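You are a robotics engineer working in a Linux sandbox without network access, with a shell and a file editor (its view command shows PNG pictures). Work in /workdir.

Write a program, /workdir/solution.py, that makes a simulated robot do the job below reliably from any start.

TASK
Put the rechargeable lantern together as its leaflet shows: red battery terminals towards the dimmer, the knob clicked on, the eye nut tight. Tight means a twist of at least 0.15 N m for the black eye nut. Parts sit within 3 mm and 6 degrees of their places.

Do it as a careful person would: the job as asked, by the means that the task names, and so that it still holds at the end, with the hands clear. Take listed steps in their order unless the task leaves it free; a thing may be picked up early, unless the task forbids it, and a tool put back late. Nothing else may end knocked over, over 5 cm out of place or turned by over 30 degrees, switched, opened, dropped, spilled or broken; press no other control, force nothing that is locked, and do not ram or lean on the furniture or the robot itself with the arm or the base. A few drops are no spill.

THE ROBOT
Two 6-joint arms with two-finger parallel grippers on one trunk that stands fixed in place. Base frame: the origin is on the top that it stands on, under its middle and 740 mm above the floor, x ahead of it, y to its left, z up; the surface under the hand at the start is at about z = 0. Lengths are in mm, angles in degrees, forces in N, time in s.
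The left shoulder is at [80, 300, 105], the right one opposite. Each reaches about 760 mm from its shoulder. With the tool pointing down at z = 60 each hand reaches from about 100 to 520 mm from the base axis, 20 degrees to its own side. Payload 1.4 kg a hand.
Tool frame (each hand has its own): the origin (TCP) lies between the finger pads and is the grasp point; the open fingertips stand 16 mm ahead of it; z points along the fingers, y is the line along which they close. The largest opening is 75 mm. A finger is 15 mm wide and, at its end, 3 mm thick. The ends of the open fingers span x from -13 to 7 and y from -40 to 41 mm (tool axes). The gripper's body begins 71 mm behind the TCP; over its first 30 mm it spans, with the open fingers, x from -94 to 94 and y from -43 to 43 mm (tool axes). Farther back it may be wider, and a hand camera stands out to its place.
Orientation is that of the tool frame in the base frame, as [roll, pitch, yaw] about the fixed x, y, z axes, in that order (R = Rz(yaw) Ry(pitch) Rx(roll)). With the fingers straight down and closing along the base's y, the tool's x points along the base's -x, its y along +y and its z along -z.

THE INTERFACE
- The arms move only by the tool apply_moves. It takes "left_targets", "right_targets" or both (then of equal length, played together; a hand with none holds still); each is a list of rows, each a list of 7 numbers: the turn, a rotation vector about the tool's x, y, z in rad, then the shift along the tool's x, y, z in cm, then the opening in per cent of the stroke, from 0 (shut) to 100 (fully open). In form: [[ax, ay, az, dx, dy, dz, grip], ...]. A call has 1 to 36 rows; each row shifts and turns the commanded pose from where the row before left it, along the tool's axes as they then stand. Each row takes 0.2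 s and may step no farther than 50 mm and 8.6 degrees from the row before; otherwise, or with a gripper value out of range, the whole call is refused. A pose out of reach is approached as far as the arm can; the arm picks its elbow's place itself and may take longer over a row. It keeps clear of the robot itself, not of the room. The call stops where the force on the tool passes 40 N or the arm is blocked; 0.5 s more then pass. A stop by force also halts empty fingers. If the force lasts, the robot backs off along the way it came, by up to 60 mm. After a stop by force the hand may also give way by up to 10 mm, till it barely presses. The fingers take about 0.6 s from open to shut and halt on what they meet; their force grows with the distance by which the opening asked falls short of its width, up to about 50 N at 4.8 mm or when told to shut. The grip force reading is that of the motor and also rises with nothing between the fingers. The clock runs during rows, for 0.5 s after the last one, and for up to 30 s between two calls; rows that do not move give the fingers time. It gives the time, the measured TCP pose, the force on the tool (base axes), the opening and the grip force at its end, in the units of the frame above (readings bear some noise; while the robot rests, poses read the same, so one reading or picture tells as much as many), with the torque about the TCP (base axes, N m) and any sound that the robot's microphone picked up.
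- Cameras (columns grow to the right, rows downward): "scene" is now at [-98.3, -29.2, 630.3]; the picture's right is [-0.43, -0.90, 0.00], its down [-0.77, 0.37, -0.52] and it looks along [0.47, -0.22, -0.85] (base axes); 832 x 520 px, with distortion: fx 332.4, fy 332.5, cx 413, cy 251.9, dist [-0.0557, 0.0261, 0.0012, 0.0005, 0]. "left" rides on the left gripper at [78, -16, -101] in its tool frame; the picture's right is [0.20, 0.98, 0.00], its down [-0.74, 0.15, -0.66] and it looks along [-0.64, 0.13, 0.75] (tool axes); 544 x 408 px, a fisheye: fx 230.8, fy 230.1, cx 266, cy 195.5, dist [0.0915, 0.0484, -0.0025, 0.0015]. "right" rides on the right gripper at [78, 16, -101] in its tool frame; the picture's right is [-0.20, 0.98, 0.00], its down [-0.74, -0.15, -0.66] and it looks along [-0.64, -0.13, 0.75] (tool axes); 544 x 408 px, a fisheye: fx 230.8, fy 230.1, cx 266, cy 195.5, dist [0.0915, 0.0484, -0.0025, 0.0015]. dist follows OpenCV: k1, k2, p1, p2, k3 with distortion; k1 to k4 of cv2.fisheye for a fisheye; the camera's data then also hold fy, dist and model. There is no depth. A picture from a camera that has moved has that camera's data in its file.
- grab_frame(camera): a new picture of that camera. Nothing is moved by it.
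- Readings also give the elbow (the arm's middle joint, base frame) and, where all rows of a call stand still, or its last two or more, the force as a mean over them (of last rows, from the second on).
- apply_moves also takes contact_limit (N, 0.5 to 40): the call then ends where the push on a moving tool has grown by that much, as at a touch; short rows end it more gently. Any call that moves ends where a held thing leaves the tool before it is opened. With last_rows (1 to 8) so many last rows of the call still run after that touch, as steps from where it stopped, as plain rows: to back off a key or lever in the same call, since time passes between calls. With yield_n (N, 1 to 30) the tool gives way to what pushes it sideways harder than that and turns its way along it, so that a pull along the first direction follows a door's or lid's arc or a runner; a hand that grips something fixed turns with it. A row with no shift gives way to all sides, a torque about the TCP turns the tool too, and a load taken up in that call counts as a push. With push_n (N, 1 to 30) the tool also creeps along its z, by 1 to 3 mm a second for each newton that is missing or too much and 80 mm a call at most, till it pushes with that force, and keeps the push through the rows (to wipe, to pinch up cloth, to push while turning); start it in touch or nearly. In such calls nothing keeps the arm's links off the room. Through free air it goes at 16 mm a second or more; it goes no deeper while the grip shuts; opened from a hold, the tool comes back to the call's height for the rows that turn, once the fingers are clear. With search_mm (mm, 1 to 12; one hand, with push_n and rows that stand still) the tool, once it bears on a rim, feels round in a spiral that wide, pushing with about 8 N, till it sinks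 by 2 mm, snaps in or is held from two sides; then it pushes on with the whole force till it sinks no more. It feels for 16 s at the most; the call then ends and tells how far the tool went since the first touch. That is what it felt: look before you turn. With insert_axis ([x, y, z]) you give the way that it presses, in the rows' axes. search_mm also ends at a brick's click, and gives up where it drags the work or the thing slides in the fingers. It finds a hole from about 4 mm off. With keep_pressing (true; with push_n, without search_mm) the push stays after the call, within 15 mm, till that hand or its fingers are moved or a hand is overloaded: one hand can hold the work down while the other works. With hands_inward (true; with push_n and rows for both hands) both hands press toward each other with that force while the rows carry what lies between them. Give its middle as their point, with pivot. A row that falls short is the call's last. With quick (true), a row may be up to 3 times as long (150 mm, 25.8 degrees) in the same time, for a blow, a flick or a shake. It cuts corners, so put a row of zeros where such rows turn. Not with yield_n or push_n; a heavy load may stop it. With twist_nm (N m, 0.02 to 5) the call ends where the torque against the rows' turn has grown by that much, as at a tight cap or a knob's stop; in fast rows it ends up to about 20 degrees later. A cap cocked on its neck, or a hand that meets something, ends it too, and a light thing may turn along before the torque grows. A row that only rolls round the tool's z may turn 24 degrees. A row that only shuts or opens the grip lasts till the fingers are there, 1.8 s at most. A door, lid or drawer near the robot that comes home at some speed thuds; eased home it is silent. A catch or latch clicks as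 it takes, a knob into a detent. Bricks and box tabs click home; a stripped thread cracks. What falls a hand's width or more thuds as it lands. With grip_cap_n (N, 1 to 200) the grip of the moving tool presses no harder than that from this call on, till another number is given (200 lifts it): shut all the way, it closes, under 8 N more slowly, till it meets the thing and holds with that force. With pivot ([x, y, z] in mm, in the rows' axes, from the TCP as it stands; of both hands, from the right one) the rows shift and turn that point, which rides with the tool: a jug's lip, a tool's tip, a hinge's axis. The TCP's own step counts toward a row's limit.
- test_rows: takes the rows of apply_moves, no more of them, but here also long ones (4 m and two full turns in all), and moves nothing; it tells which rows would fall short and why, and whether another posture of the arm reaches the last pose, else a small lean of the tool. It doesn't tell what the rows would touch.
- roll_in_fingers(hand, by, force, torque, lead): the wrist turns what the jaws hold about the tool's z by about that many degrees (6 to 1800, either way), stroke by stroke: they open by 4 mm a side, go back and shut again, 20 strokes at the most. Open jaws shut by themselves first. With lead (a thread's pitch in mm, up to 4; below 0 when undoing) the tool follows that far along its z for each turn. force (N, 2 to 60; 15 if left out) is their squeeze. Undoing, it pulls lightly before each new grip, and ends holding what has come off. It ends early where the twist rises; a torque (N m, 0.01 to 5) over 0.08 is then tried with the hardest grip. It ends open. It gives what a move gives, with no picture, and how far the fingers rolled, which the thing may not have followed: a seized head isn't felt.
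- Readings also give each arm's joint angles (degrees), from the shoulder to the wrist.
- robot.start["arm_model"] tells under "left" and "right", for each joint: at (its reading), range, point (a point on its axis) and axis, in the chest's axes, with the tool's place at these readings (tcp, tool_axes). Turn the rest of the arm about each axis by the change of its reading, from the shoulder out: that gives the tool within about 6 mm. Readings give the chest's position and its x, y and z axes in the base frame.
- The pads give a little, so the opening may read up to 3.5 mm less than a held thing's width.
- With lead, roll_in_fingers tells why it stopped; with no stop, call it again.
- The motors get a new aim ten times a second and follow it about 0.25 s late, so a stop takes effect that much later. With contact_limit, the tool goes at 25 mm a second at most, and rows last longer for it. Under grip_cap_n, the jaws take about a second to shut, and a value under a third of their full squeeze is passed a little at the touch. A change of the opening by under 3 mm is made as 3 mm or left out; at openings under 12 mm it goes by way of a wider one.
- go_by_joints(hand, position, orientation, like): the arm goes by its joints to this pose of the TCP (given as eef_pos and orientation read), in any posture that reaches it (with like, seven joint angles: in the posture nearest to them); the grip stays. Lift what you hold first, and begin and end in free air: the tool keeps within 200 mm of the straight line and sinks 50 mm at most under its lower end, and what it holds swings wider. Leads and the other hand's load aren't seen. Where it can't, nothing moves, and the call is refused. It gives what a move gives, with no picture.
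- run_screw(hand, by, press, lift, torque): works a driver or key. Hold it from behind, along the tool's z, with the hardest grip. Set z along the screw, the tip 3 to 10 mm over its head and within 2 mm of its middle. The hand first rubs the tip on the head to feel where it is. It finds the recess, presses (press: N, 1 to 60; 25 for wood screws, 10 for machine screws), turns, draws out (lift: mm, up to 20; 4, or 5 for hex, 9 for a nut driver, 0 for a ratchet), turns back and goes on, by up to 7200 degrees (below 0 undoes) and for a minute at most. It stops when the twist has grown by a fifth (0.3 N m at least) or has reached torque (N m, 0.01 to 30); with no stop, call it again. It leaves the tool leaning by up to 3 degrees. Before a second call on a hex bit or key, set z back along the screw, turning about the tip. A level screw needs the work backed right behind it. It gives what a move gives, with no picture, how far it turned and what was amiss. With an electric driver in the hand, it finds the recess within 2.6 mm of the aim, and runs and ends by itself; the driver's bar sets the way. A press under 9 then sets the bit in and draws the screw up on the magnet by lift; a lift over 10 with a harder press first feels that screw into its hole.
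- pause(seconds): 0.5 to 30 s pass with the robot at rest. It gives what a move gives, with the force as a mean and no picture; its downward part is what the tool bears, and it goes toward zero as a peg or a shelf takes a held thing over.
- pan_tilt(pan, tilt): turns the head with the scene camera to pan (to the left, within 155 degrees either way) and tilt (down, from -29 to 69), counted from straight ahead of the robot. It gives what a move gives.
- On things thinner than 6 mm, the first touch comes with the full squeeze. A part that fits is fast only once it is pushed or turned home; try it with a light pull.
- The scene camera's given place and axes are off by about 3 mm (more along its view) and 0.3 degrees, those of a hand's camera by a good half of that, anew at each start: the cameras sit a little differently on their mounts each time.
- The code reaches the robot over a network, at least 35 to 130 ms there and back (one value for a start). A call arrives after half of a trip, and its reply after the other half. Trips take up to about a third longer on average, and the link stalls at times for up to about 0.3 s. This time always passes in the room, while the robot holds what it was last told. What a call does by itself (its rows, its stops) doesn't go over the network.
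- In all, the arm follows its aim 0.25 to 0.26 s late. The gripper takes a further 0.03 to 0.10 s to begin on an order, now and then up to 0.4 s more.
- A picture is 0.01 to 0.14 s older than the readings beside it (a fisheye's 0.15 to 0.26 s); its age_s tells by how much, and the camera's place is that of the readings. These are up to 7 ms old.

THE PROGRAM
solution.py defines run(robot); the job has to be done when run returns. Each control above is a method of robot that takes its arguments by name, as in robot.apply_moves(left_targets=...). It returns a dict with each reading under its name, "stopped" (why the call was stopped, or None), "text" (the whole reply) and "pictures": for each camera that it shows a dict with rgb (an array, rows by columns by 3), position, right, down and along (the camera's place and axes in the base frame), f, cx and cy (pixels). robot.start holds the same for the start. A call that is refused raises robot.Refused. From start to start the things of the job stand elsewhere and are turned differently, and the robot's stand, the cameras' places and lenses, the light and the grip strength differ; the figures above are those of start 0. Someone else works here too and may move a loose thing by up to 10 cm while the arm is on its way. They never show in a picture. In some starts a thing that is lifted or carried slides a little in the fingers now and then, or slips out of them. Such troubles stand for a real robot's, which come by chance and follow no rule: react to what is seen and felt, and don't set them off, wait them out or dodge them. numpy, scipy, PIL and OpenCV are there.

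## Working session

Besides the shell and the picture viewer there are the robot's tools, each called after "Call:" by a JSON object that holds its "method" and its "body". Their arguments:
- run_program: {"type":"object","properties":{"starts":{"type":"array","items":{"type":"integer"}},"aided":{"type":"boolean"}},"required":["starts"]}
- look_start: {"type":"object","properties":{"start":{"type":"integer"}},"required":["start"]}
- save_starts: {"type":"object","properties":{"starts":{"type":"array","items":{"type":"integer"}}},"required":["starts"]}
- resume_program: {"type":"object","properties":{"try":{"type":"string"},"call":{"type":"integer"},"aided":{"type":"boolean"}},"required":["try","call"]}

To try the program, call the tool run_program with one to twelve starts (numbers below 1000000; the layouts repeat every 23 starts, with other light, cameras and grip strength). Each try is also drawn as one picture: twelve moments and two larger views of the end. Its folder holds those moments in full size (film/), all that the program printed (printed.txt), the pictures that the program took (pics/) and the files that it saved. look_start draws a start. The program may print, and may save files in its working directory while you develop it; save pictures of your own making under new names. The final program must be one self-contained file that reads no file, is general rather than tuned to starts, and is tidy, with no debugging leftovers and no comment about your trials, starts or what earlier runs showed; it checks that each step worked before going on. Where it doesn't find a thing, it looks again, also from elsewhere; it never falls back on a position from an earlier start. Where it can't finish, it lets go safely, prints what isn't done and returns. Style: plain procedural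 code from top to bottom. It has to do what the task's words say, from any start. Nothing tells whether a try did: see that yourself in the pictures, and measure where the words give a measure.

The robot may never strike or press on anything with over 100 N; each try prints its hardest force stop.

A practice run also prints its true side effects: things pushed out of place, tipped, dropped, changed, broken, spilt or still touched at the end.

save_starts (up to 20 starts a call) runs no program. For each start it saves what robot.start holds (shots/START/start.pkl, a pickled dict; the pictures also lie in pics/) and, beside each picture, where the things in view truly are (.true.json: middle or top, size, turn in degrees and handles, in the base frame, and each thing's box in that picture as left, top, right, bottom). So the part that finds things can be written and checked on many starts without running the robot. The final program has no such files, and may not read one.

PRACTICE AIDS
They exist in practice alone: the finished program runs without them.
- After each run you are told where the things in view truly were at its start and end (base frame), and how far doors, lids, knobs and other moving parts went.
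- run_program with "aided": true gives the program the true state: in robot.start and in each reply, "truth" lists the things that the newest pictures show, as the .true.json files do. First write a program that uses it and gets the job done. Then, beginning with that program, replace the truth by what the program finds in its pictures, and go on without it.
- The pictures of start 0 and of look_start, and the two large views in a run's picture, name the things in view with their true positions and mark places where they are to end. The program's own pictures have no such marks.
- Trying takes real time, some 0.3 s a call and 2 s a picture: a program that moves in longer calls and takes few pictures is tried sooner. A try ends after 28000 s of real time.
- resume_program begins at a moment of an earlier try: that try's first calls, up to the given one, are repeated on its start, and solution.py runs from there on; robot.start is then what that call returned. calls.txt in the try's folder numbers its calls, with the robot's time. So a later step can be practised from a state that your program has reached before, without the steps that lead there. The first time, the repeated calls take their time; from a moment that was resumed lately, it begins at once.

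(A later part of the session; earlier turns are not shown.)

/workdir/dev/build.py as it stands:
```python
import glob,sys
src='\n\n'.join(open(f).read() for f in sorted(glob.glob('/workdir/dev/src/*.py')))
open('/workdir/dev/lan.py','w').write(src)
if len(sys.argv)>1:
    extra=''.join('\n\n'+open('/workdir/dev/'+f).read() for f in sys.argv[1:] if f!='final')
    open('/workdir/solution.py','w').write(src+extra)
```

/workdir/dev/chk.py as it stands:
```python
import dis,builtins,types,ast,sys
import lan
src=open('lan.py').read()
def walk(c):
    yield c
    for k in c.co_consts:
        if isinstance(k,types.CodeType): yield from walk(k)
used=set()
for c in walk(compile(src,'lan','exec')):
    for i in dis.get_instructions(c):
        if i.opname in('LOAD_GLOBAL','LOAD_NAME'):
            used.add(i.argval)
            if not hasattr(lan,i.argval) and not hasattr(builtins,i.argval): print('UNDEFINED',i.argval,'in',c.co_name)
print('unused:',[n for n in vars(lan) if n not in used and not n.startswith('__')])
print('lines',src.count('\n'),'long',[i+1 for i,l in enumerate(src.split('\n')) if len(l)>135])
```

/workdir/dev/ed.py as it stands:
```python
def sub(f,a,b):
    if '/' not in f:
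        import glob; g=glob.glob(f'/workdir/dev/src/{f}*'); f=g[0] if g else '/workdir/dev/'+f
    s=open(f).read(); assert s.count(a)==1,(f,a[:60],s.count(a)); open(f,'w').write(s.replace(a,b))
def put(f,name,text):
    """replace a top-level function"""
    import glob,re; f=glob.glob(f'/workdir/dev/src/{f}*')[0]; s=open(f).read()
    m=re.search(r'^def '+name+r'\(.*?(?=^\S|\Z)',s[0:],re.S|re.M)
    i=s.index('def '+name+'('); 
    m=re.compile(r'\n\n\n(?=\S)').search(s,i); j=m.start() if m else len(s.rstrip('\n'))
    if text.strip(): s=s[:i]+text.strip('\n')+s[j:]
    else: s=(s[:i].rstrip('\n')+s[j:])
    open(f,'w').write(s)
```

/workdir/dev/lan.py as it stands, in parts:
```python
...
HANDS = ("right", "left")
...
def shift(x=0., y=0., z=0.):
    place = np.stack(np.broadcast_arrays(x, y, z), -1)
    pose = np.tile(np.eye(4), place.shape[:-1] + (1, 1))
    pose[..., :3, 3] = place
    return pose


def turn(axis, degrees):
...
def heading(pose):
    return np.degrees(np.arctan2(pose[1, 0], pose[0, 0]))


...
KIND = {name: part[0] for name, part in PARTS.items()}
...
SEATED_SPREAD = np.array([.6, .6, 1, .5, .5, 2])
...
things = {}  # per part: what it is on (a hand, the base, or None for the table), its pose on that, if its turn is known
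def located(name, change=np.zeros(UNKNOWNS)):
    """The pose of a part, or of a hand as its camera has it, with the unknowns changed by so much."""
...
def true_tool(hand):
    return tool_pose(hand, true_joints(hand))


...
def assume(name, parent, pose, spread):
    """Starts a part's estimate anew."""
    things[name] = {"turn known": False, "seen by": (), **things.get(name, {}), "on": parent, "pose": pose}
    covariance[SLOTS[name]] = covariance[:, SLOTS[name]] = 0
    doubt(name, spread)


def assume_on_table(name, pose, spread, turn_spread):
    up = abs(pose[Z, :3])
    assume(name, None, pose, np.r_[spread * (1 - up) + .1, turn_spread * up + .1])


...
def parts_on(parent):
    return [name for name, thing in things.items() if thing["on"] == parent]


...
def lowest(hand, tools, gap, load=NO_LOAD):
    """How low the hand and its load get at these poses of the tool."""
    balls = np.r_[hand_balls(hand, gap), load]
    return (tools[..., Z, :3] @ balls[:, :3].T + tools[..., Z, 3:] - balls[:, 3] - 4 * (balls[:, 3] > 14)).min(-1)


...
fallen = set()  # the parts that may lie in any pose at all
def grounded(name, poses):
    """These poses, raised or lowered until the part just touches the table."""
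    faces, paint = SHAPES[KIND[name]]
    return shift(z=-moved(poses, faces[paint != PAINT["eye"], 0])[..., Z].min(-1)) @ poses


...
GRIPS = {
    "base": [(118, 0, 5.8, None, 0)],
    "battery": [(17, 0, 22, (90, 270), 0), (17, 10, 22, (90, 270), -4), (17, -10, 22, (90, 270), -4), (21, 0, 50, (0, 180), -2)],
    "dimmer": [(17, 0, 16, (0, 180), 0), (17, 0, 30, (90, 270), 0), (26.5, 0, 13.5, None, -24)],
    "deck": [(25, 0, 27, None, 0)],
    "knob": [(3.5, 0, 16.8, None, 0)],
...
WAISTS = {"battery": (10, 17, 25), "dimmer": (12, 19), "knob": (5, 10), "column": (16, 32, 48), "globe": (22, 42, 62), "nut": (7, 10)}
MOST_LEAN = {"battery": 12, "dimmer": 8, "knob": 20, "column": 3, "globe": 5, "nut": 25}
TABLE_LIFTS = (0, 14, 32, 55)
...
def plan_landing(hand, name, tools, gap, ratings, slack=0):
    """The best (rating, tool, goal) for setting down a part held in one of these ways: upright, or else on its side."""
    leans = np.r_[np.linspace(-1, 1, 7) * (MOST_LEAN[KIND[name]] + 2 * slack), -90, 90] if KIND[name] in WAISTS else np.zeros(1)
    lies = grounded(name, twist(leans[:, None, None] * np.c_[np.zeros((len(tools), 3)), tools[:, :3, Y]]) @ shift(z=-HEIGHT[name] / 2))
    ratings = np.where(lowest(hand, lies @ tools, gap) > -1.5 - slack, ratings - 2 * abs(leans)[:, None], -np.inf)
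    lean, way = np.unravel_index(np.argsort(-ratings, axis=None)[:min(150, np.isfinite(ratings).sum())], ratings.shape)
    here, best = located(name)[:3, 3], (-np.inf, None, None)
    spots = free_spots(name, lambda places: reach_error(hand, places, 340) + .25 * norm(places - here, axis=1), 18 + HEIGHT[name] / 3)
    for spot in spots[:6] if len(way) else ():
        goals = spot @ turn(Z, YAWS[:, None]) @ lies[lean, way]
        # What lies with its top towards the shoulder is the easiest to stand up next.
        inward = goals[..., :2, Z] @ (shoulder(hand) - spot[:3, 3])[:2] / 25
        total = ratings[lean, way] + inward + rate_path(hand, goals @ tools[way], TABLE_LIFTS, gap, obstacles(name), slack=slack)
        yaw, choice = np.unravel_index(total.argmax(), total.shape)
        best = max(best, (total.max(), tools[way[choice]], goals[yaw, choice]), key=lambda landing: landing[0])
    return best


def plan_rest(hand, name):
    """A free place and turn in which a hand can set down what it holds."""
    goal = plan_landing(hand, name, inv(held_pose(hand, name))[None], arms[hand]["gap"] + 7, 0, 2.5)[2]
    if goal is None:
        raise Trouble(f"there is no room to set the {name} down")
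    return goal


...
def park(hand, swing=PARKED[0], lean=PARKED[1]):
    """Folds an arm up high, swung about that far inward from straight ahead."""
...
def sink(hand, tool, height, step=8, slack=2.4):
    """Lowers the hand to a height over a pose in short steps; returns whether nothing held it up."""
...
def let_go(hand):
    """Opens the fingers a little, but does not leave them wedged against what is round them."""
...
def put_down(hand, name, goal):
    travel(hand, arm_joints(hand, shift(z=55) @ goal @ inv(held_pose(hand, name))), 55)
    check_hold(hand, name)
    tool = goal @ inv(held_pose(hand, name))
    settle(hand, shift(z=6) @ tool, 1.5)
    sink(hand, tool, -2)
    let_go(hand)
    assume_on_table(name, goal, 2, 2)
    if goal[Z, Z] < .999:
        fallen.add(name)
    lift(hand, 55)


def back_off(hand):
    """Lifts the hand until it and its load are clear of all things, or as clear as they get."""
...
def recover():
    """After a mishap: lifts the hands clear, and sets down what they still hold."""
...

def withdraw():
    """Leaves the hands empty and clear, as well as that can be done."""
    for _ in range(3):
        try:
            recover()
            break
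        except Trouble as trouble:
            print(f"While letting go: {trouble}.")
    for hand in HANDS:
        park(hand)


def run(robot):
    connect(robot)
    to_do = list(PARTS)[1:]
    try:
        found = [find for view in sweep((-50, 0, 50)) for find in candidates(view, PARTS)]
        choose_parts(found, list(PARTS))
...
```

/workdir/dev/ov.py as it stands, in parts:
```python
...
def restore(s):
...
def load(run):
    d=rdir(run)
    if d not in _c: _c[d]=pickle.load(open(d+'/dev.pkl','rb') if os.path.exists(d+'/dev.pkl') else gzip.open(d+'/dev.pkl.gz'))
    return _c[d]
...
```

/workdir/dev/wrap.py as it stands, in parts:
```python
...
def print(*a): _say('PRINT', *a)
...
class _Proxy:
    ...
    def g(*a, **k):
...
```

```bash
cd /workdir/dev && cat > e.py <<'E'
from ed import *
sub('60','''MOST_LEAN = {"battery": 12, "dimmer": 8, "knob": 20, "column": 3, "globe": 5, "nut": 25}''',
'''MOST_LEAN = {kind: 25 for kind in GRIPS} | {"base": 4, "battery": 12, "dimmer": 8, "knob": 20, "column": 3, "globe": 5}''')
sub('60','''    leans = np.r_[np.linspace(-1, 1, 7) * (MOST_LEAN[KIND[name]] + 2 * slack), -90, 90] if KIND[name] in WAISTS else np.zeros(1)
''','''    leans = np.r_[np.linspace(-1, 1, 7) * (MOST_LEAN[KIND[name]] + 2 * slack), [-90, 90] * (KIND[name] in WAISTS)]
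''')
sub('60','''    ratings = np.where(lowest(hand, lies @ tools, gap) > -1.5 - slack, ratings - 2 * abs(leans)[:, None], -np.inf)
''','''    # Where the fingertips stand out below the part, it is let go from that much higher up.
    drops = (-1.4 - lowest(hand, lies @ tools, gap)).clip(0)
    lies, ratings = shift(z=drops) @ lies, np.where(drops <= 6 * slack, ratings - 2 * abs(leans)[:, None] - 4 * drops, -np.inf)
''')
sub('85','''    assume_on_table(name, goal, 2, 2)
    if goal[Z, Z] < .999:
        fallen.add(name)
''','''    if name == "base":
        goal = shift(*goal[:2, 3]) @ turn(Z, heading(goal))
    assume_on_table(name, grounded(name, goal), 2, 2)
    if goal[Z, Z] < .999:
        fallen.add(name)
''')
put('90','withdraw','''def withdraw():
    """Leaves the hands empty and clear; a load that cannot be taken to a free place is lowered where it is."""
    for _ in range(3):
        try:
            recover()
            break
        except Trouble as trouble:
            print(f"While letting go: {trouble}.")
    for hand in HANDS:
        for name in parts_on(hand):
            with contextlib.suppress(Trouble):
                sink(hand, true_tool(hand), -true_tool(hand)[Z, 3])
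            let_go(hand)
            assume(name, None, located(name), SEATED_SPREAD)
            back_off(hand)
        park(hand)
''')
E
python3 e.py; python3 build.py; cat > t5.py <<'E'
from ov import *
np.set_printoptions(precision=1,suppress=True,linewidth=170)
restore(load('33_218')['end'])
print(L.plan_rest('right','reflector'))
P=things['reflector']['pose'].copy()
for a in (-40,-20,20,40):
    things['reflector']['pose']=shift(*L.PAD)@turn(1,a)@shift(*-L.PAD)@P
    try: g=L.plan_rest('right','reflector'); print(a,g[:3,3],np.degrees(np.arccos(g[2,2].clip(-1,1))))
    except L.Trouble as e: print(a,e)
E
python3 t5.py
```

```text
[[   0.5   -0.9    0.   399.8]
 [   0.9    0.5    0.2 -381.1]
 [  -0.2   -0.1    1.     3.8]
 [   0.     0.     0.     1. ]]
-40 [ 320. -540.    0.] 0.0
-20 [ 320.  -540.     0.1] 0.0
20 [ 399.4 -383.2   11. ] 29.998717213419837
40 there is no room to set the reflector down
```

```bash
cd /workdir/dev && W=200 ./lg 33_207 262 345 | cut -c1-200 | head -70; echo ......; W=200 ./lg 33_209 525 570 | head -50
```

```text
[ 266] settle(right,<214.5,-19.9,40.8,1>,1.1) err [-0.28 -0.66 -0.25] [0.16 0.07 0.29]
[ 267] refine(right,deck,6) -> True q0.98 s0 <220.6,-19.8,0.0,1>
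[ 268] set_gap(right,0){'grip_cap_n': 35} gap 26.6 force 29.7
[ 270] check_hold(right,deck) -> right q0.93 s1 d[ 0.02 -0.37 -0.18 0.28 -0.04 -0.41] held [-11.77 0.42 39.73] mid [221.26 -19.45 71.37] yaw 1 tilt 0.4 TRUE [223.0, -21.0, 71.0] 1.0 0
[ 270] mount(right,deck)
[ 272] !! stopped in row 13 (right hand): the held thing left the tool; the commanded pose is now the measured one
[ 272] TROUBLE in travel the right hand was stopped: stopped in row 13 (right hand): the held thing left the tool; the commanded pose is now the measured one
[ 272] TROUBLE in approach_seat the right hand was stopped: stopped in row 13 (right hand): the held thing left the tool; the commanded pose is now the measured one
[ 272] TROUBLE in seat the right hand was stopped: stopped in row 13 (right hand): the held thing left the tool; the commanded pose is now the measured one
[ 272] TROUBLE in mount the right hand was stopped: stopped in row 13 (right hand): the held thing left the tool; the commanded pose is now the measured one
[ 272] TROUBLE in place_part the right hand was stopped: stopped in row 13 (right hand): the held thing left the tool; the commanded pose is now the measured one
[ 272] PRINT Trying again: the right hand was stopped: stopped in row 13 (right hand): the held thing left the tool; the commanded pose is now the measured one.
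[ 272] recover()
[ 273] let_go(right)
[ 278] search(right,deck)
[ 282] refine(right,base) -> True q0.56 s2 <371.7,-156.2,-0.0,-28>
[ 282] refine(right,first battery) -> True q0.83 s1 d[ 0.01 -0.01 0.02 -0.03 0.02 0. ] [26.16 3.26 2.93] tilt [0.44 0.28]
[ 282] refine(right,second battery) -> False q0.05 s0 d[ 0. 0. -0. 0. -0. 0.] [-26.12 2.59 3.43] tilt [ 1.44 -0.16]
[ 282] refine(right,dimmer) -> False q0.39 s1 d[ 0.07 0.01 0.06 -0.02 -0.01 -0.03] [ 0.11 -38.36 4.93] tilt [ 0.11 -0.2 ]
[ 285] refine(right,base) -> True q0.53 s1 <371.8,-156.2,-0.0,-28>
[ 285] refine(right,first battery) -> True q0.54 s1 d[ 0. -0.01 0.05 -0.02 -0.01 -0. ] [26.17 3.27 2.99] tilt [0.43 0.3 ]
[ 285] refine(right,second battery) -> False q0.31 s2 d[ 0.01 0.02 0.06 0. -0.02 0. ] [-26.1 2.62 3.44] tilt [ 1.43 -0.16]
[ 285] refine(right,dimmer) -> False q0.05 s0 d[-0.01 0.01 0.01 -0.01 -0. -0. ] [ 0.11 -38.34 4.96] tilt [ 0.11 -0.2 ]
[ 288] refine(right,base) -> True q0.56 s0 <371.7,-156.3,-0.0,-28>
[ 288] refine(right,first battery) -> True q0.74 s1 d[-0.04 -0.02 0. -0. 0.02 0.05] [26.13 3.25 2.99] tilt [0.45 0.29]
[ 288] refine(right,second battery) -> True q0.58 s1 d[ 0.03 0.04 -0.02 0.04 -0.1 -0.01] [-26.07 2.68 3.42] tilt [ 1.34 -0.21]
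[ 288] refine(right,dimmer) -> False q0.03 s0 d[ 0.01 0.01 -0.01 -0.03 0.01 0. ] [ 0.11 -38.34 4.96] tilt [ 0.11 -0.19]
[ 288] support(right,(right,right,right),deck,(None,<289.5,-188.2,43.2,137>,(2,2,2,4,4,4))) -> 1.0 1.03 lean 159 q0.90 s1 q0.66 s7 q0.87 s1
[ 288] support(right,(right,right,right),deck,(None,<295.7,-187.7,35.0,-93>,(2,2,2,4,4,4))) -> 0.8 0.78 lean 180 q0.90 s35 q0.51 s19 q0.85 s39
[ 288] support(right,(right,right,right),deck,(None,<297.0,-187.3,35.0,-71>,(2,2,2,4,4,4))) -> 0.8 0.76 lean 180 q0.90 s36 q0.45 s19 q0.86 s40
[ 288] refine(right,deck,5) -> True q0.90 s1 <290.2,-188.2,42.4,136>
[ 288] refine(right,deck,5) -> True q0.69 s0 <290.3,-188.2,42.5,136>
[ 288] refine(right,deck,5) -> True q0.87 s1 <290.4,-188.1,42.3,136>
[ 288] -> True on None fallen True mid [ 296.14 -186.25 25.91] lean 160 TRUE [294.0, -188.0, 37.0] -22.0 21
[ 288] plan_righting(deck)
[ 288] TROUBLE in plan_righting the deck cannot be gripped where it is
[ 288] TROUBLE in place_part the deck cannot be gripped where it is
[ 288] PRINT Trying again: the deck cannot be gripped where it is.
[ 288] recover()
[ 292] search(right,deck)
[ 295] refine(right,base) -> True q0.89 s3 <371.4,-156.3,-0.0,-28>
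[ 295] refine(right,first battery) -> True q0.72 s1 d[ 0. -0. 0.03 0.01 -0.03 0.01] [26.14 3.24 3.03] tilt [0.41 0.3 ]
[ 295] refine(right,second battery) -> True q0.80 s0 d[ 0.02 0.02 -0.01 0. -0.05 0.04] [-26.04 2.71 3.41] tilt [ 1.28 -0.21]
[ 295] refine(right,dimmer) -> False None [ 0.11 -38.34 4.96] tilt [ 0.11 -0.19]
[ 298] refine(right,base) -> True q0.80 s0 <371.4,-156.3,-0.0,-28>
[ 298] refine(right,first battery) -> True q0.69 s2 d[ 0.01 -0.01 0.04 -0. -0. 0.02] [26.15 3.23 3.07] tilt [0.41 0.3 ]
[ 298] refine(right,second battery) -> False None [-26.03 2.72 3.42] tilt [ 1.28 -0.21]
[ 298] refine(right,dimmer) -> False None [ 0.11 -38.33 4.97] tilt [ 0.11 -0.19]
[ 301] refine(right,base) -> True q0.80 s3 <371.4,-156.2,-0.0,-28>
[ 301] refine(right,first battery) -> True q0.87 s0 d[ 0.02 0.01 -0.01 0.02 0. 0.02] [26.17 3.24 3.07] tilt [0.41 0.27]
[ 301] refine(right,second battery) -> True q0.69 s2 d[-0.06 -0.01 0.04 0.01 -0.03 0.06] [-26.1 2.69 3.47] tilt [ 1.26 -0.23]
[ 301] refine(right,dimmer) -> True q0.65 s11 d[ 0.18 0.29 0.12 -0.04 0.15 0.39] [ 0.27 -38.06 5.09] tilt [ 0.25 -0.16]
[ 301] support(right,(right,right,right),deck,(None,<298.6,-185.2,22.3,13>,(2,2,2,4,4,4))) -> 1.1 1.11 lean 17 q0.88 s1 q0.82 s2 q0.92 s2
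[ 301] support(right,(right,right,right),deck,(None,<294.5,-187.3,35.0,-52>,(2,2,2,4,4,4))) -> 0.9 0.86 lean 180 q0.88 s36 q0.59 s7 q0.92 s38
[ 301] support(right,(right,right,right),deck,(None,<294.8,-187.2,35.0,-52>,(2,2,2,4,4,4))) -> 0.9 0.85 lean 180 q0.88 s36 q0.58 s7 q0.92 s39
[ 301] refine(right,deck,5) -> True q0.88 s1 <298.4,-184.8,21.3,13>
[ 301] refine(right,deck,5) -> True q0.83 s2 <298.3,-185.0,21.3,13>
[ 301] refine(right,deck,5) -> True q0.94 s1 <298.1,-185.4,21.1,13>
[ 301] -> True on None fallen True mid [ 292.22 -187.31 37.52] lean 21 TRUE [294.0, -188.0, 37.0] -22.0 21
[ 301] plan_righting(deck)
[ 301] -> (right,(<2.9,-0.0,41.2,180>,(25,0,27,None,0)),<220.0,0.0,0.0,0>) tilt -16/2 > 5/0 lean 21 > 0
[ 301] pick(right,deck,(<2.9,-0.0,41.2,180>,(25,0,27,None,0)))
[ 305] refine(right,deck,7) -> True q0.98 s0 <298.2,-185.3,21.0,13>
[ 305] refine(right,base) -> True q0.89 s0 <371.5,-156.3,-0.1,-28>
[ 305] refine(right,first battery) -> True q0.72 s1 d[ 0.01 -0.01 0.03 -0.03 -0.01 -0. ] [26.19 3.25 3.08] tilt [0.41 0.29]
[ 305] refine(right,second battery) -> True q0.61 s0 d[-0.01 0.01 0.01 -0.01 -0. 0. ] [-26.1 2.71 3.49] tilt [ 1.25 -0.22]
[ 305] refine(right,dimmer) -> False None [ 0.28 -38.05 5.1 ] tilt [ 0.25 -0.16]
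[ 308] settle(right,<287.1,-189.7,85.5,-167>,2) err [ 0.51 -0.06 -0.94] [-0.01 -0.11 -0.06]
[ 309] refine(right,deck,7) -> True q0.98 s1 <298.1,-185.1,20.9,13>
[ 309] refine(right,base) -> True q0.87 s1 <371.5,-156.3,-0.1,-28>
......
[ 527] sits(right,globe) -> True q0.70 s1 d[ 0.4 0.91 -1.04 1.55 0.95 -0.08] [ 0. 0. 47.] tilt [ 0. -0.]
[ 527] refine(right,globe,5) -> True q0.68 s2 d[ 0.36 0.29 -0.22 0.35 0.15 -0.14] [-0.3 -0.35 46.78] tilt [-0.21 0.31]
[ 527] TRUTH [('tern base', [381.0, -195.0, 79.0], -138.0, 0, [0.0, 159.0]), ('ear globe', [381.0, -194.0, 89.0], 135.0, 0, [47.0, 131.0])]
[ 530] -> True errors [ 0.24 0.42 -0.27 1.18 -0.78 -4.04] [ 0.8 2. -0.5 -0.4 -0.5 0. 3.8 -1.2 0. ]
[ 530] plan_part(hood,10)
[ 530] -> (right,(<-6.4,0.0,33.5,180>,(17.5,0,28,None,0)),<340.0,-480.0,0.0,0>) tilt -50/0
[ 530] pick(right,hood,(<-6.4,0.0,33.5,180>,(17.5,0,28,None,0)))
[ 539] settle(right,<714.6,-332.3,58.5,180>,2) err [ 0.1 -0.21 -0.11] [-0.01 -0.06 0.03]
[ 542] TROUBLE in settle something is in the right hand's way
[ 542] TROUBLE in pick something is in the right hand's way
[ 542] TROUBLE in place_part something is in the right hand's way
[ 542] PRINT Trying again: something is in the right hand's way.
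[ 542] recover()
[ 550] -> True errors [ 0.24 0.41 -0.27 1.19 -0.78 -4.03] [ 0.8 2. -0.5 -0.4 -0.5 0. 3.8 -1.3 0. ]
[ 550] plan_part(hood,10)
[ 550] -> (right,(<-6.6,2.4,32.8,160>,(17.5,0,28,None,0)),<340.0,-480.0,0.0,0>) tilt -55/0
[ 550] pick(right,hood,(<-6.6,2.4,32.8,160>,(17.5,0,28,None,0)))
[ 556] settle(right,<714.3,-329.8,57.8,160>,2) err [1.1 0.19 1.44] [-0.05 -0.24 0.05]
[ 561] settle(right,<714.1,-329.8,32.8,160>,1.1) err [ 0.62 -0.81 0.67] [ 0.07 -0.22 0.11]
[ 562] refine(right,hood,6) -> True q0.68 s8 <720.7,-332.2,0.0,-0>
[ 563] set_gap(right,0){'grip_cap_n': 35} gap 26.3 force 31.2
[ 565] check_hold(right,hood) -> right q0.82 s11 d[ 1.03 -0.37 -1.09 1.13 1.03 0.01] held [25.09 -0.06 25.33] mid [ 720.3 -335.1 63.08] yaw -0 tilt 1.6 TRUE [718.0, -337.0, 64.0] 81.0 1
[ 565] put_down(right,hood,<340.0,-480.0,0.0,0>)
[ 568] check_hold(right,hood) -> right q0.81 s3 d[ 0.5 -0.08 -0.18 0.32 0.36 -0.02] held [24.96 0.04 25.85] mid [ 340.3 -481.13 71.6 ] yaw -0 tilt 0.1 TRUE [337.0, -478.0, 71.0] 81.0 2
```

```bash
cd /workdir/dev && python3 - <<'E'
from ov import *
d=load('33_209')
for c in d['calls']:
    if 540<=c[0]<=543 and c[1]!='grab_frame': print(c[0],c[1],[l for l in c[3]['text'].split('\n') if 'right' in l or 'leant' in l])
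E
cat /workdir/runs/033_start209/printed.txt; ls /workdir/runs/033_start209; grep -l "leant on" /workdir/runs/03[123]*/log.txt
```

```text
541 apply_moves ['right_eef_pos: [716.6, -328.7, 50.8]', 'right_orientation: [175.5, 52.4, 173.3]', 'right_ft_force: [-5.3, -0.4, 0.0]', 'right_torque: [-0.06, 0.01, -0.01]', 'right_finger_gap: 40.0', 'right_grasp_force: 0.0', 'right_joint angles: [-3.1, 57.1, 0.0, 50.5, 19.9, 88.4, 2.2]', 'right_elbow: [301.1, -313.0, 247.9]', "right joints allow a turn about the tool's z of: [110.0, -120.0]"]
542 apply_moves ['right_eef_pos: [716.7, -333.0, 48.9]', 'right_orientation: [175.8, 52.3, 173.2]', 'right_ft_force: [0.2, -0.4, 0.6]', 'right_torque: [0.03, 0.0, 0.0]', 'right_finger_gap: 40.0', 'right_grasp_force: 0.0', 'right_joint angles: [-3.4, 57.3, 0.0, 50.5, 19.8, 88.5, 2.1]', 'right_elbow: [302.0, -313.9, 248.0]', "right joints allow a turn about the tool's z of: [110.0, -120.0]"]
543 apply_moves ['right_eef_pos: [715.6, -331.3, 44.3]', 'right_orientation: [175.9, 52.2, 173.4]', 'right_ft_force: [-1.3, 1.4, -0.3]', 'right_torque: [0.0, 0.0, 0.02]', 'right_finger_gap: 40.0', 'right_grasp_force: 0.1', 'right_joint angles: [-3.2, 57.2, 0.0, 51.5, 18.9, 88.6, 2.1]', 'right_elbow: [302.0, -313.9, 248.0]', "right joints allow a turn about the tool's z of: [110.0, -120.0]"]
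placed 10 cpu 70 real 2941
calls.txt
dev.pkl.gz
film
film.png
log.txt
pics
printed.txt
solution.py
/workdir/runs/032_start190/log.txt
```

```bash
cd /workdir/dev && python3 chk.py; python3 build.py wrap.py
```

```text
unused: ['run']
lines 2520 long []
```

Call:
{"method": "run_program", "body": {"starts": [236,237,238,239,240,241,243,244,247,249,250,251], "aided": true}}

```text
start 236: the program ran to its end; ended at 1242 s after 804 calls; force stops 0; side effects: none; picture: runs/034_start236/film.png
truly, at the start (base frame, mm): lantern base middle [327.0, -456.0, 79.0], turned 155.0 degrees; blue battery middle [199.0, -185.0, 17.0], turned 73.0 degrees; blue battery middle [133.0, -96.0, 17.0], turned 92.0 degrees; dimmer switch middle [438.0, -414.0, 27.0], turned 4.0 degrees; lantern deck middle [298.0, -24.0, 18.0], turned 86.0 degrees; reflector ring middle [210.0, -619.0, 7.0], turned -16.0 degrees; lamp column middle [285.0, -700.0, 32.0], turned -89.0 degrees; clear globe middle [537.0, -626.0, 42.0], turned 20.0 degrees; lantern hood middle [143.0, -413.0, 14.0], turned 33.0 degrees; yellow dimmer knob middle [355.0, -315.0, 8.0], turned -9.0 degrees; black eye nut middle [449.0, -664.0, 15.0], turned -137.0 degrees
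truly, at the end (base frame, mm): lantern base middle [327.0, -458.0, 79.0], turned 153.0 degrees; lantern deck middle [327.0, -458.0, 42.0], turned 153.0 degrees; new transformer middle [-25.0, 642.0, 14.0], turned -8.0 degrees; burnt transformer middle [104.0, 673.0, 14.0], turned -58.0 degrees; clamp disc middle [134.0, 568.0, 5.0], turned -78.0 degrees; scrap tray middle [14.0, 481.0, 12.0], turned -78.0 degrees; amplifier chassis middle [-50.0, 856.0, 27.0], turned -78.0 degrees
placed 10 cpu 59 real 2694

start 237: the program ran to its end; ended at 2049 s after 1180 calls; force stops 0; side effects: none; picture: runs/034_start237/film.png
truly, at the start (base frame, mm): lantern base middle [428.0, -73.0, 79.0], turned -86.0 degrees; blue battery middle [423.0, 208.0, 17.0], turned -106.0 degrees; blue battery middle [274.0, 182.0, 17.0], turned -8.0 degrees; dimmer switch middle [438.0, 448.0, 27.0], turned -171.0 degrees; lantern deck middle [416.0, 335.0, 18.0], turned 114.0 degrees; reflector ring middle [443.0, 78.0, 7.0], turned -110.0 degrees; lamp column middle [232.0, -153.0, 32.0], turned 105.0 degrees; clear globe middle [311.0, -167.0, 42.0], turned 93.0 degrees; lantern hood middle [134.0, 177.0, 14.0], turned 39.0 degrees; black eye nut middle [141.0, -61.0, 15.0], turned 155.0 degrees; lantern leaflet middle [619.0, 135.0, 133.0], turned -90.0 degrees
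truly, at the end (base frame, mm): lantern base middle [427.0, -78.0, 79.0], turned -91.0 degrees; lantern deck middle [427.0, -78.0, 41.0], turned -91.0 degrees; reflector ring middle [428.0, -78.0, 53.0], turned -70.0 degrees; lamp column middle [428.0, -78.0, 91.0], turned 146.0 degrees; clear globe middle [428.0, -78.0, 89.0], turned 172.0 degrees; lantern hood middle [428.0, -78.0, 138.0], turned -12.0 degrees; yellow dimmer knob middle [389.0, -77.0, 56.0], turned -153.0 degrees; black eye nut middle [427.0, -78.0, 167.0], turned -161.0 degrees; light bulb middle [90.0, -692.0, -73.0], turned 120.0 degrees
placed 10 cpu 121 real 3564

start 238: the program ran to its end; ended at 1330 s after 847 calls; force stops 0; side effects: none; picture: runs/034_start238/film.png
truly, at the start (base frame, mm): lantern base middle [269.0, -378.0, 79.0], turned 165.0 degrees; blue battery middle [159.0, -311.0, 17.0], turned -166.0 degrees; blue battery middle [225.0, -44.0, 17.0], turned 81.0 degrees; dimmer switch middle [365.0, 1.0, 27.0], turned 99.0 degrees; lantern deck middle [315.0, -197.0, 18.0], turned 159.0 degrees; reflector ring middle [406.0, -379.0, 7.0], turned -157.0 degrees; lamp column middle [431.0, -655.0, 32.0], turned -22.0 degrees; clear globe middle [319.0, -750.0, 42.0], turned -128.0 degrees; lantern hood middle [302.0, -641.0, 14.0], turned 134.0 degrees; yellow dimmer knob middle [150.0, -239.0, 8.0], turned 157.0 degrees; black eye nut middle [172.0, -576.0, 15.0], turned -162.0 degrees; lantern leaflet middle [553.0, -330.0, 133.0], turned -86.0 degrees; clamp disc middle [250.0, 565.0, 5.0], turned -85.0 degrees; scrap tray middle [120.0, 494.0, 12.0], turned -85.0 degrees; burnt transformer middle [235.0, 673.0, 14.0], turned -65.0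 degrees
truly, at the end (base frame, mm): dimmer switch middle [30.0, -509.0, 31.0], turned -40.0 degrees; lantern deck middle [6.0, -538.0, 42.0], turned 139.0 degrees; lantern hood middle [6.0, -538.0, 138.0], turned 92.0 degrees; black eye nut middle [6.0, -538.0, 167.0], turned 53.0 degrees; new transformer middle [103.0, 659.0, 14.0], turned -15.0 degrees; scrap tray middle [120.0, 494.0, 12.0], turned -85.0 degrees; burnt transformer middle [235.0, 673.0, 14.0], turned -65.0 degrees; clamp disc middle [250.0, 565.0, 5.0], turned -85.0 degrees; amplifier chassis middle [106.0, 874.0, 27.0], turned -85.0 degrees
placed 10 cpu 62 real 2761

start 239: the program ran to its end; ended at 1356 s after 902 calls; force stops 0; side effects: none; picture: runs/034_start239/film.png
truly, at the start (base frame, mm): lantern base middle [404.0, -128.0, 79.0], turned -108.0 degrees; blue battery middle [84.0, -151.0, 17.0], turned -67.0 degrees; blue battery middle [268.0, -279.0, 17.0], turned -123.0 degrees; dimmer switch middle [332.0, 147.0, 27.0], turned -118.0 degrees; lantern deck middle [210.0, -14.0, 18.0], turned -69.0 degrees; reflector ring middle [202.0, -231.0, 7.0], turned -172.0 degrees; lamp column middle [543.0, -254.0, 32.0], turned 45.0 degrees; clear globe middle [601.0, -438.0, 42.0], turned -66.0 degrees; lantern hood middle [478.0, -326.0, 14.0], turned -3.0 degrees; yellow dimmer knob middle [126.0, -68.0, 8.0], turned -146.0 degrees; black eye nut middle [328.0, -259.0, 15.0], turned 43.0 degrees; lantern leaflet middle [610.0, -23.0, 133.0], turned -47.0 degrees
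truly, at the end (base frame, mm): lantern base middle [398.0, -161.0, 79.0], turned -149.0 degrees; dimmer switch middle [379.0, -129.0, 31.0], turned 31.0 degrees; lantern deck middle [399.0, -162.0, 41.0], turned -149.0 degrees; reflector ring middle [399.0, -162.0, 53.0], turned -180.0 degrees; lamp column middle [398.0, -161.0, 91.0], turned 37.0 degrees; clear globe middle [399.0, -162.0, 89.0], turned 56.0 degrees; lantern hood middle [399.0, -162.0, 138.0], turned 75.0 degrees; yellow dimmer knob middle [379.0, -129.0, 56.0], turned 155.0 degrees; black eye nut middle [398.0, -161.0, 167.0], turned -123.0 degrees; clamp disc middle [-194.0, 546.0, 5.0], turned -49.0 degrees; burnt transformer middle [-271.0, 623.0, 14.0], turned -29.0 degrees
placed 10 cpu 67 real 2850

start 240: the program ran to its end; ended at 1697 s after 1018 calls; force stops 0; side effects: none; picture: runs/034_start240/film.png
truly, at the start (base frame, mm): lantern base middle [189.0, -180.0, 79.0], turned 17.0 degrees; blue battery middle [45.0, 160.0, 17.0], turned 7.0 degrees; blue battery middle [251.0, -33.0, 17.0], turned -44.0 degrees; dimmer switch middle [80.0, -129.0, 27.0], turned 100.0 degrees; lantern deck middle [126.0, 57.0, 18.0], turned -122.0 degrees; reflector ring middle [428.0, -103.0, 7.0], turned 102.0 degrees; lamp column middle [493.0, -417.0, 32.0], turned 28.0 degrees; clear globe middle [466.0, -296.0, 42.0], turned -149.0 degrees; lantern hood middle [287.0, -292.0, 14.0], turned 164.0 degrees; yellow dimmer knob middle [142.0, 240.0, 8.0], turned 68.0 degrees; black eye nut middle [441.0, -374.0, 15.0], turned 58.0 degrees; lantern leaflet middle [469.0, 102.0, 133.0], turned -45.0 degrees
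truly, at the end (base frame, mm): lantern base middle [261.0, -52.0, 79.0], turned 86.0 degrees; dimmer switch middle [299.0, -54.0, 31.0], turned -94.0 degrees; lantern deck middle [260.0, -53.0, 42.0], turned 86.0 degrees; reflector ring middle [260.0, -53.0, 53.0], turned -11.0 degrees; lamp column middle [260.0, -52.0, 91.0], turned 54.0 degrees; clear globe middle [260.0, -52.0, 89.0], turned -50.0 degrees; lantern hood middle [260.0, -52.0, 138.0], turned -149.0 degrees; yellow dimmer knob middle [299.0, -54.0, 56.0], turned -124.0 degrees; black eye nut middle [261.0, -52.0, 167.0], turned -82.0 degrees; clamp disc middle [-380.0, 572.0, 5.0], turned -43.0 degrees; scrap tray middle [-428.0, 432.0, 12.0], turned -43.0 degrees; burnt transformer middle [-464.0, 642.0, 14.0], turned -23.0 degrees
placed 10 cpu 97 real 3092

start 241: the program ran to its end; ended at 1246 s after 815 calls; force stops 0; side effects: none; picture: runs/034_start241/film.png
truly, at the start (base frame, mm): lantern base middle [381.0, -149.0, 79.0], turned -54.0 degrees; blue battery middle [476.0, -279.0, 17.0], turned 66.0 degrees; blue battery middle [233.0, -26.0, 17.0], turned -142.0 degrees; dimmer switch middle [244.0, -199.0, 27.0], turned -175.0 degrees; lantern deck middle [325.0, 35.0, 18.0], turned -116.0 degrees; reflector ring middle [588.0, -184.0, 7.0], turned 71.0 degrees; lamp column middle [409.0, -291.0, 32.0], turned 103.0 degrees; clear globe middle [656.0, -350.0, 42.0], turned -127.0 degrees; lantern hood middle [718.0, -261.0, 14.0], turned 8.0 degrees; yellow dimmer knob middle [204.0, 55.0, 8.0], turned -129.0 degrees; black eye nut middle [524.0, -235.0, 15.0], turned -132.0 degrees; lantern leaflet middle [575.0, 67.0, 133.0], turned -39.0 degrees
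truly, at the end (base frame, mm): lantern base middle [378.0, -150.0, 79.0], turned -58.0 degrees; blue battery middle [367.0, -126.0, 21.0], turned -58.0 degrees; lantern deck middle [377.0, -150.0, 42.0], turned -58.0 degrees; reflector ring middle [378.0, -149.0, 54.0], turned 113.0 degrees; lamp column middle [377.0, -150.0, 91.0], turned -106.0 degrees; clear globe middle [378.0, -150.0, 89.0], turned -38.0 degrees; lantern hood middle [378.0, -150.0, 138.0], turned -61.0 degrees; yellow dimmer knob middle [346.0, -170.0, 56.0], turned 163.0 degrees; black eye nut middle [378.0, -150.0, 167.0], turned 34.0 degrees; clamp disc middle [-296.0, 472.0, 5.0], turned -39.0 degrees; burnt transformer middle [-384.0, 537.0, 14.0], turned -19.0 degrees; scrap tray middle [-335.0, 330.0, 12.0], turned -39.0 degrees
placed 10 cpu 47 real 2743

start 243: the program ran to its end; ended at 1351 s after 863 calls; force stops 0; side effects: none; picture: runs/034_start243/film.png
truly, at the start (base frame, mm): lantern base middle [308.0, -117.0, 79.0], turned -50.0 degrees; blue battery middle [509.0, -160.0, 17.0], turned 95.0 degrees; blue battery middle [80.0, -137.0, 17.0], turned 151.0 degrees; dimmer switch middle [350.0, 17.0, 27.0], turned -122.0 degrees; lantern deck middle [182.0, 12.0, 18.0], turned 61.0 degrees; reflector ring middle [424.0, -368.0, 7.0], turned 136.0 degrees; lamp column middle [387.0, -42.0, 32.0], turned 162.0 degrees; clear globe middle [370.0, -259.0, 42.0], turned 135.0 degrees; lantern hood middle [614.0, -300.0, 14.0], turned -12.0 degrees; yellow dimmer knob middle [187.0, 181.0, 8.0], turned 96.0 degrees; black eye nut middle [500.0, -310.0, 15.0], turned -139.0 degrees; lantern leaflet middle [534.0, 71.0, 133.0], turned -50.0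 degrees
truly, at the end (base frame, mm): lantern base middle [335.0, -145.0, 79.0], turned -33.0 degrees; dimmer switch middle [314.0, -177.0, 31.0], turned -33.0 degrees; lantern deck middle [335.0, -146.0, 42.0], turned -33.0 degrees; reflector ring middle [336.0, -146.0, 53.0], turned 172.0 degrees; lamp column middle [335.0, -145.0, 91.0], turned -167.0 degrees; clear globe middle [335.0, -146.0, 89.0], turned 170.0 degrees; lantern hood middle [335.0, -146.0, 138.0], turned -36.0 degrees; yellow dimmer knob middle [314.0, -177.0, 56.0], turned 33.0 degrees; black eye nut middle [335.0, -145.0, 167.0], turned 35.0 degrees; clamp disc middle [-245.0, 633.0, 5.0], turned -50.0 degrees; burnt transformer middle [-319.0, 713.0, 14.0], turned -30.0 degrees; scrap tray middle [-310.0, 500.0, 12.0], turned -50.0 degrees
placed 10 cpu 49 real 2721

start 244: the program ran to its end; ended at 1365 s after 893 calls; force stops 0; side effects: none; picture: runs/034_start244/film.png
truly, at the start (base frame, mm): lantern base middle [189.0, -111.0, 79.0], turned 130.0 degrees; blue battery middle [405.0, -238.0, 17.0], turned 25.0 degrees; blue battery middle [241.0, -244.0, 17.0], turned 80.0 degrees; dimmer switch middle [378.0, -37.0, 27.0], turned -88.0 degrees; lantern deck middle [196.0, 74.0, 18.0], turned 39.0 degrees; reflector ring middle [453.0, -375.0, 7.0], turned -153.0 degrees; lamp column middle [595.0, -363.0, 32.0], turned -102.0 degrees; clear globe middle [491.0, -217.0, 42.0], turned 48.0 degrees; lantern hood middle [345.0, -160.0, 14.0], turned 105.0 degrees; yellow dimmer knob middle [331.0, 86.0, 8.0], turned -136.0 degrees; black eye nut middle [540.0, -302.0, 15.0], turned 65.0 degrees; lantern leaflet middle [576.0, 66.0, 133.0],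 turned -53.0 degrees
truly, at the end (base frame, mm): lantern base middle [320.0, -555.0, 79.0], turned 147.0 degrees; dimmer switch middle [341.0, -524.0, 31.0], turned 147.0 degrees; lantern deck middle [320.0, -556.0, 41.0], turned 147.0 degrees; reflector ring middle [321.0, -556.0, 53.0], turned 174.0 degrees; lantern hood middle [320.0, -556.0, 138.0], turned 91.0 degrees; yellow dimmer knob middle [341.0, -524.0, 56.0], turned -29.0 degrees; clamp disc middle [-133.0, 617.0, 5.0], turned -52.0 degrees; burnt transformer middle [-205.0, 699.0, 14.0], turned -32.0 degrees; scrap tray middle [-202.0, 486.0, 12.0], turned -52.0 degrees
placed 10 cpu 62 real 2739

start 247: the program ran to its end; ended at 1416 s after 926 calls; force stops 0; side effects: none; picture: runs/034_start247/film.png
truly, at the start (base frame, mm): lantern base middle [422.0, -151.0, 79.0], turned -51.0 degrees; blue battery middle [293.0, -319.0, 17.0], turned -61.0 degrees; blue battery middle [410.0, -320.0, 17.0], turned 111.0 degrees; dimmer switch middle [295.0, -211.0, 27.0], turned -11.0 degrees; lantern deck middle [286.0, -37.0, 18.0], turned 7.0 degrees; reflector ring middle [192.0, -196.0, 7.0], turned 50.0 degrees; lamp column middle [579.0, -329.0, 32.0], turned -85.0 degrees; clear globe middle [394.0, -421.0, 42.0], turned -71.0 degrees; lantern hood middle [559.0, -246.0, 14.0], turned 48.0 degrees; yellow dimmer knob middle [291.0, -268.0, 8.0], turned 96.0 degrees; black eye nut middle [476.0, -418.0, 15.0], turned 112.0 degrees; lantern leaflet middle [640.0, -37.0, 133.0], turned -57.0 degrees
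truly, at the end (base frame, mm): clamp disc middle [-46.0, 627.0, 5.0], turned -58.0 degrees; burnt transformer middle [-110.0, 717.0, 14.0], turned -38.0 degrees; scrap tray middle [-129.0, 505.0, 12.0], turned -58.0 degrees; new transformer middle [-221.0, 643.0, 14.0], turned 12.0 degrees; amplifier chassis middle [-317.0, 835.0, 27.0], turned -58.0 degrees
placed 10 cpu 83 real 2820

start 249: the program ran to its end; ended at 1749 s after 1073 calls; force stops 0; side effects: none; picture: runs/034_start249/film.png
truly, at the start (base frame, mm): lantern base middle [231.0, -74.0, 79.0], turned 91.0 degrees; blue battery middle [498.0, 130.0, 17.0], turned -113.0 degrees; blue battery middle [368.0, 632.0, 17.0], turned -77.0 degrees; dimmer switch middle [415.0, 562.0, 27.0], turned 113.0 degrees; lantern deck middle [318.0, 426.0, 18.0], turned -71.0 degrees; reflector ring middle [227.0, 247.0, 7.0], turned -134.0 degrees; lamp column middle [380.0, 279.0, 32.0], turned 16.0 degrees; clear globe middle [470.0, -89.0, 42.0], turned 174.0 degrees; lantern hood middle [202.0, 140.0, 14.0], turned -172.0 degrees; yellow dimmer knob middle [264.0, 302.0, 8.0], turned -7.0 degrees; black eye nut middle [406.0, 217.0, 15.0], turned -177.0 degrees; light bulb middle [115.0, -578.0, -73.0], turned 118.0 degrees
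truly, at the end (base frame, mm): lantern base middle [221.0, -81.0, 79.0], turned 74.0 degrees; lantern deck middle [221.0, -81.0, 41.0], turned 74.0 degrees; reflector ring middle [221.0, -81.0, 53.0], turned 127.0 degrees; lamp column middle [221.0, -81.0, 91.0], turned 28.0 degrees; clear globe middle [221.0, -81.0, 89.0], turned 176.0 degrees; lantern hood middle [221.0, -81.0, 138.0], turned 167.0 degrees; black eye nut middle [221.0, -81.0, 167.0], turned -19.0 degrees; light bulb middle [115.0, -578.0, -73.0], turned 118.0 degrees
placed 10 cpu 74 real 3086

start 250: the program ran to its end; ended at 1425 s after 910 calls; force stops 0; side effects: none; picture: runs/034_start250/film.png
truly, at the start (base frame, mm): lantern base middle [554.0, -247.0, 79.0], turned -75.0 degrees; blue battery middle [233.0, -247.0, 17.0], turned -47.0 degrees; blue battery middle [154.0, 138.0, 17.0], turned -103.0 degrees; dimmer switch middle [146.0, -160.0, 27.0], turned 3.0 degrees; lantern deck middle [307.0, -91.0, 18.0], turned 129.0 degrees; reflector ring middle [506.0, -97.0, 7.0], turned -43.0 degrees; lamp column middle [332.0, -255.0, 32.0], turned 96.0 degrees; clear globe middle [445.0, -445.0, 42.0], turned 5.0 degrees; lantern hood middle [615.0, -416.0, 14.0], turned 84.0 degrees; yellow dimmer knob middle [338.0, 74.0, 8.0], turned -53.0 degrees; black eye nut middle [433.0, -107.0, 15.0], turned -123.0 degrees; lantern leaflet middle [589.0, 68.0, 133.0], turned -48.0 degrees
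truly, at the end (base frame, mm): reflector ring middle [318.0, -418.0, 53.0], turned -105.0 degrees; lamp column middle [317.0, -419.0, 91.0], turned 157.0 degrees; clear globe middle [318.0, -418.0, 89.0], turned 55.0 degrees; lantern hood middle [318.0, -419.0, 138.0], turned -15.0 degrees; yellow dimmer knob middle [282.0, -431.0, 56.0], turned -144.0 degrees; black eye nut middle [318.0, -419.0, 167.0], turned 24.0 degrees; clamp disc middle [-211.0, 599.0, 5.0], turned -48.0 degrees; burnt transformer middle [-289.0, 676.0, 14.0], turned -28.0 degrees; scrap tray middle [-271.0, 464.0, 12.0], turned -48.0 degrees
placed 10 cpu 56 real 2814

start 251: the program ran to its end; ended at 1357 s after 834 calls; force stops 0; side effects: none; picture: runs/034_start251/film.png
truly, at the start (base frame, mm): lantern base middle [301.0, -168.0, 79.0], turned 26.0 degrees; blue battery middle [475.0, -160.0, 17.0], turned 41.0 degrees; blue battery middle [343.0, 5.0, 17.0], turned -23.0 degrees; dimmer switch middle [147.0, -166.0, 27.0], turned -84.0 degrees; lantern deck middle [160.0, 57.0, 18.0], turned 114.0 degrees; reflector ring middle [223.0, -325.0, 7.0], turned -12.0 degrees; lamp column middle [399.0, -359.0, 32.0], turned -51.0 degrees; clear globe middle [375.0, -436.0, 42.0], turned 116.0 degrees; lantern hood middle [489.0, -304.0, 14.0], turned -44.0 degrees; yellow dimmer knob middle [223.0, 152.0, 8.0], turned 83.0 degrees; black eye nut middle [396.0, -120.0, 15.0], turned 15.0 degrees; lantern leaflet middle [540.0, -3.0, 133.0], turned -56.0 degrees
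truly, at the end (base frame, mm): lantern base middle [301.0, -167.0, 79.0], turned 25.0 degrees; dimmer switch middle [317.0, -201.0, 31.0], turned -155.0 degrees; lantern deck middle [301.0, -166.0, 42.0], turned 25.0 degrees; reflector ring middle [301.0, -166.0, 54.0], turned -95.0 degrees; lamp column middle [301.0, -166.0, 91.0], turned 45.0 degrees; clear globe middle [301.0, -167.0, 89.0], turned -178.0 degrees; lantern hood middle [301.0, -166.0, 138.0], turned -20.0 degrees; yellow dimmer knob middle [317.0, -201.0, 56.0], turned -154.0 degrees; black eye nut middle [301.0, -167.0, 167.0], turned 73.0 degrees; clamp disc middle [-207.0, 643.0, 5.0], turned -54.0 degrees; burnt transformer middle [-276.0, 729.0, 14.0], turned -34.0 degrees; scrap tray middle [-282.0, 516.0, 12.0], turned -54.0 degrees
placed 10 cpu 65 real 2758
```

```bash
cd /workdir/dev; cp -r src src_034; ./mis 34
```

```text
== 034_start236 layout 6
== 034_start237 layout 7
[ 169]   !! stopped in row 10 (left hand): the held thing left the tool; the commanded pose is now the measured one
== 034_start238 layout 8
[ 209]     !! right hand out of reach, approached as far as the arm can: row 1 (row 1: the arm would meet the robot's body; short by 5.0 mm and 1.0 de
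== 034_start239 layout 9
== 034_start240 layout 10
[  97] PRINT Trying again: the right hand cannot reach that far.
[ 104] PRINT Trying again: something is in the right hand's way.
[ 192] PRINT Trying again: the base does not show.
== 034_start241 layout 11
== 034_start243 layout 13
== 034_start244 layout 14
== 034_start247 layout 17
[ 107]   !! stopped in row 10 (right hand): the held thing left the tool; the commanded pose is now the measured one
== 034_start249 layout 19
[ 392] PRINT Trying again: the dimmer does not go into its seat.
== 034_start250 layout 20
== 034_start251 layout 21
[ 179]     !! right hand out of reach, approached as far as the arm can: row 1 (row 1: the arm would meet the robot's body; short by 4.0 mm and 1.0 de
[ 181]     !! right hand out of reach, approached as far as the arm can: row 3 (row 3: the arm would meet the robot's body; short by 28.0 mm and 6.0 d
[ 183]     !! right hand out of reach, approached as far as the arm can: row 3 (row 3: the arm would meet the robot's body; short by 27.0 mm and 6.0 d
[ 185]     !! right hand out of reach, approached as far as the arm can: row 3 (row 3: the arm would meet the robot's body; short by 26.0 mm and 5.0 d
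034_start236 seen 10 worst mm 1.1 deg 0 {}
034_start237 seen 10 worst mm 1.3 deg 0 {}
034_start238 seen 10 worst mm 1.1 deg 2 {}
034_start239 seen 10 worst mm 1.5 deg 1 {}
034_start240 seen 10 worst mm 1.5 deg 1 {}
034_start241 seen 10 worst mm 1.1 deg 0 {}
034_start243 seen 10 worst mm 1.7 deg 0 {}
034_start244 seen 10 worst mm 1.5 deg 0 {}
034_start247 seen 10 worst mm 1.1 deg 2 {}
034_start249 seen 10 worst mm 1.3 deg 0 {}
034_start250 seen 10 worst mm 1.1 deg 1 {}
034_start251 seen 10 worst mm 1.1 deg 1 {}
```

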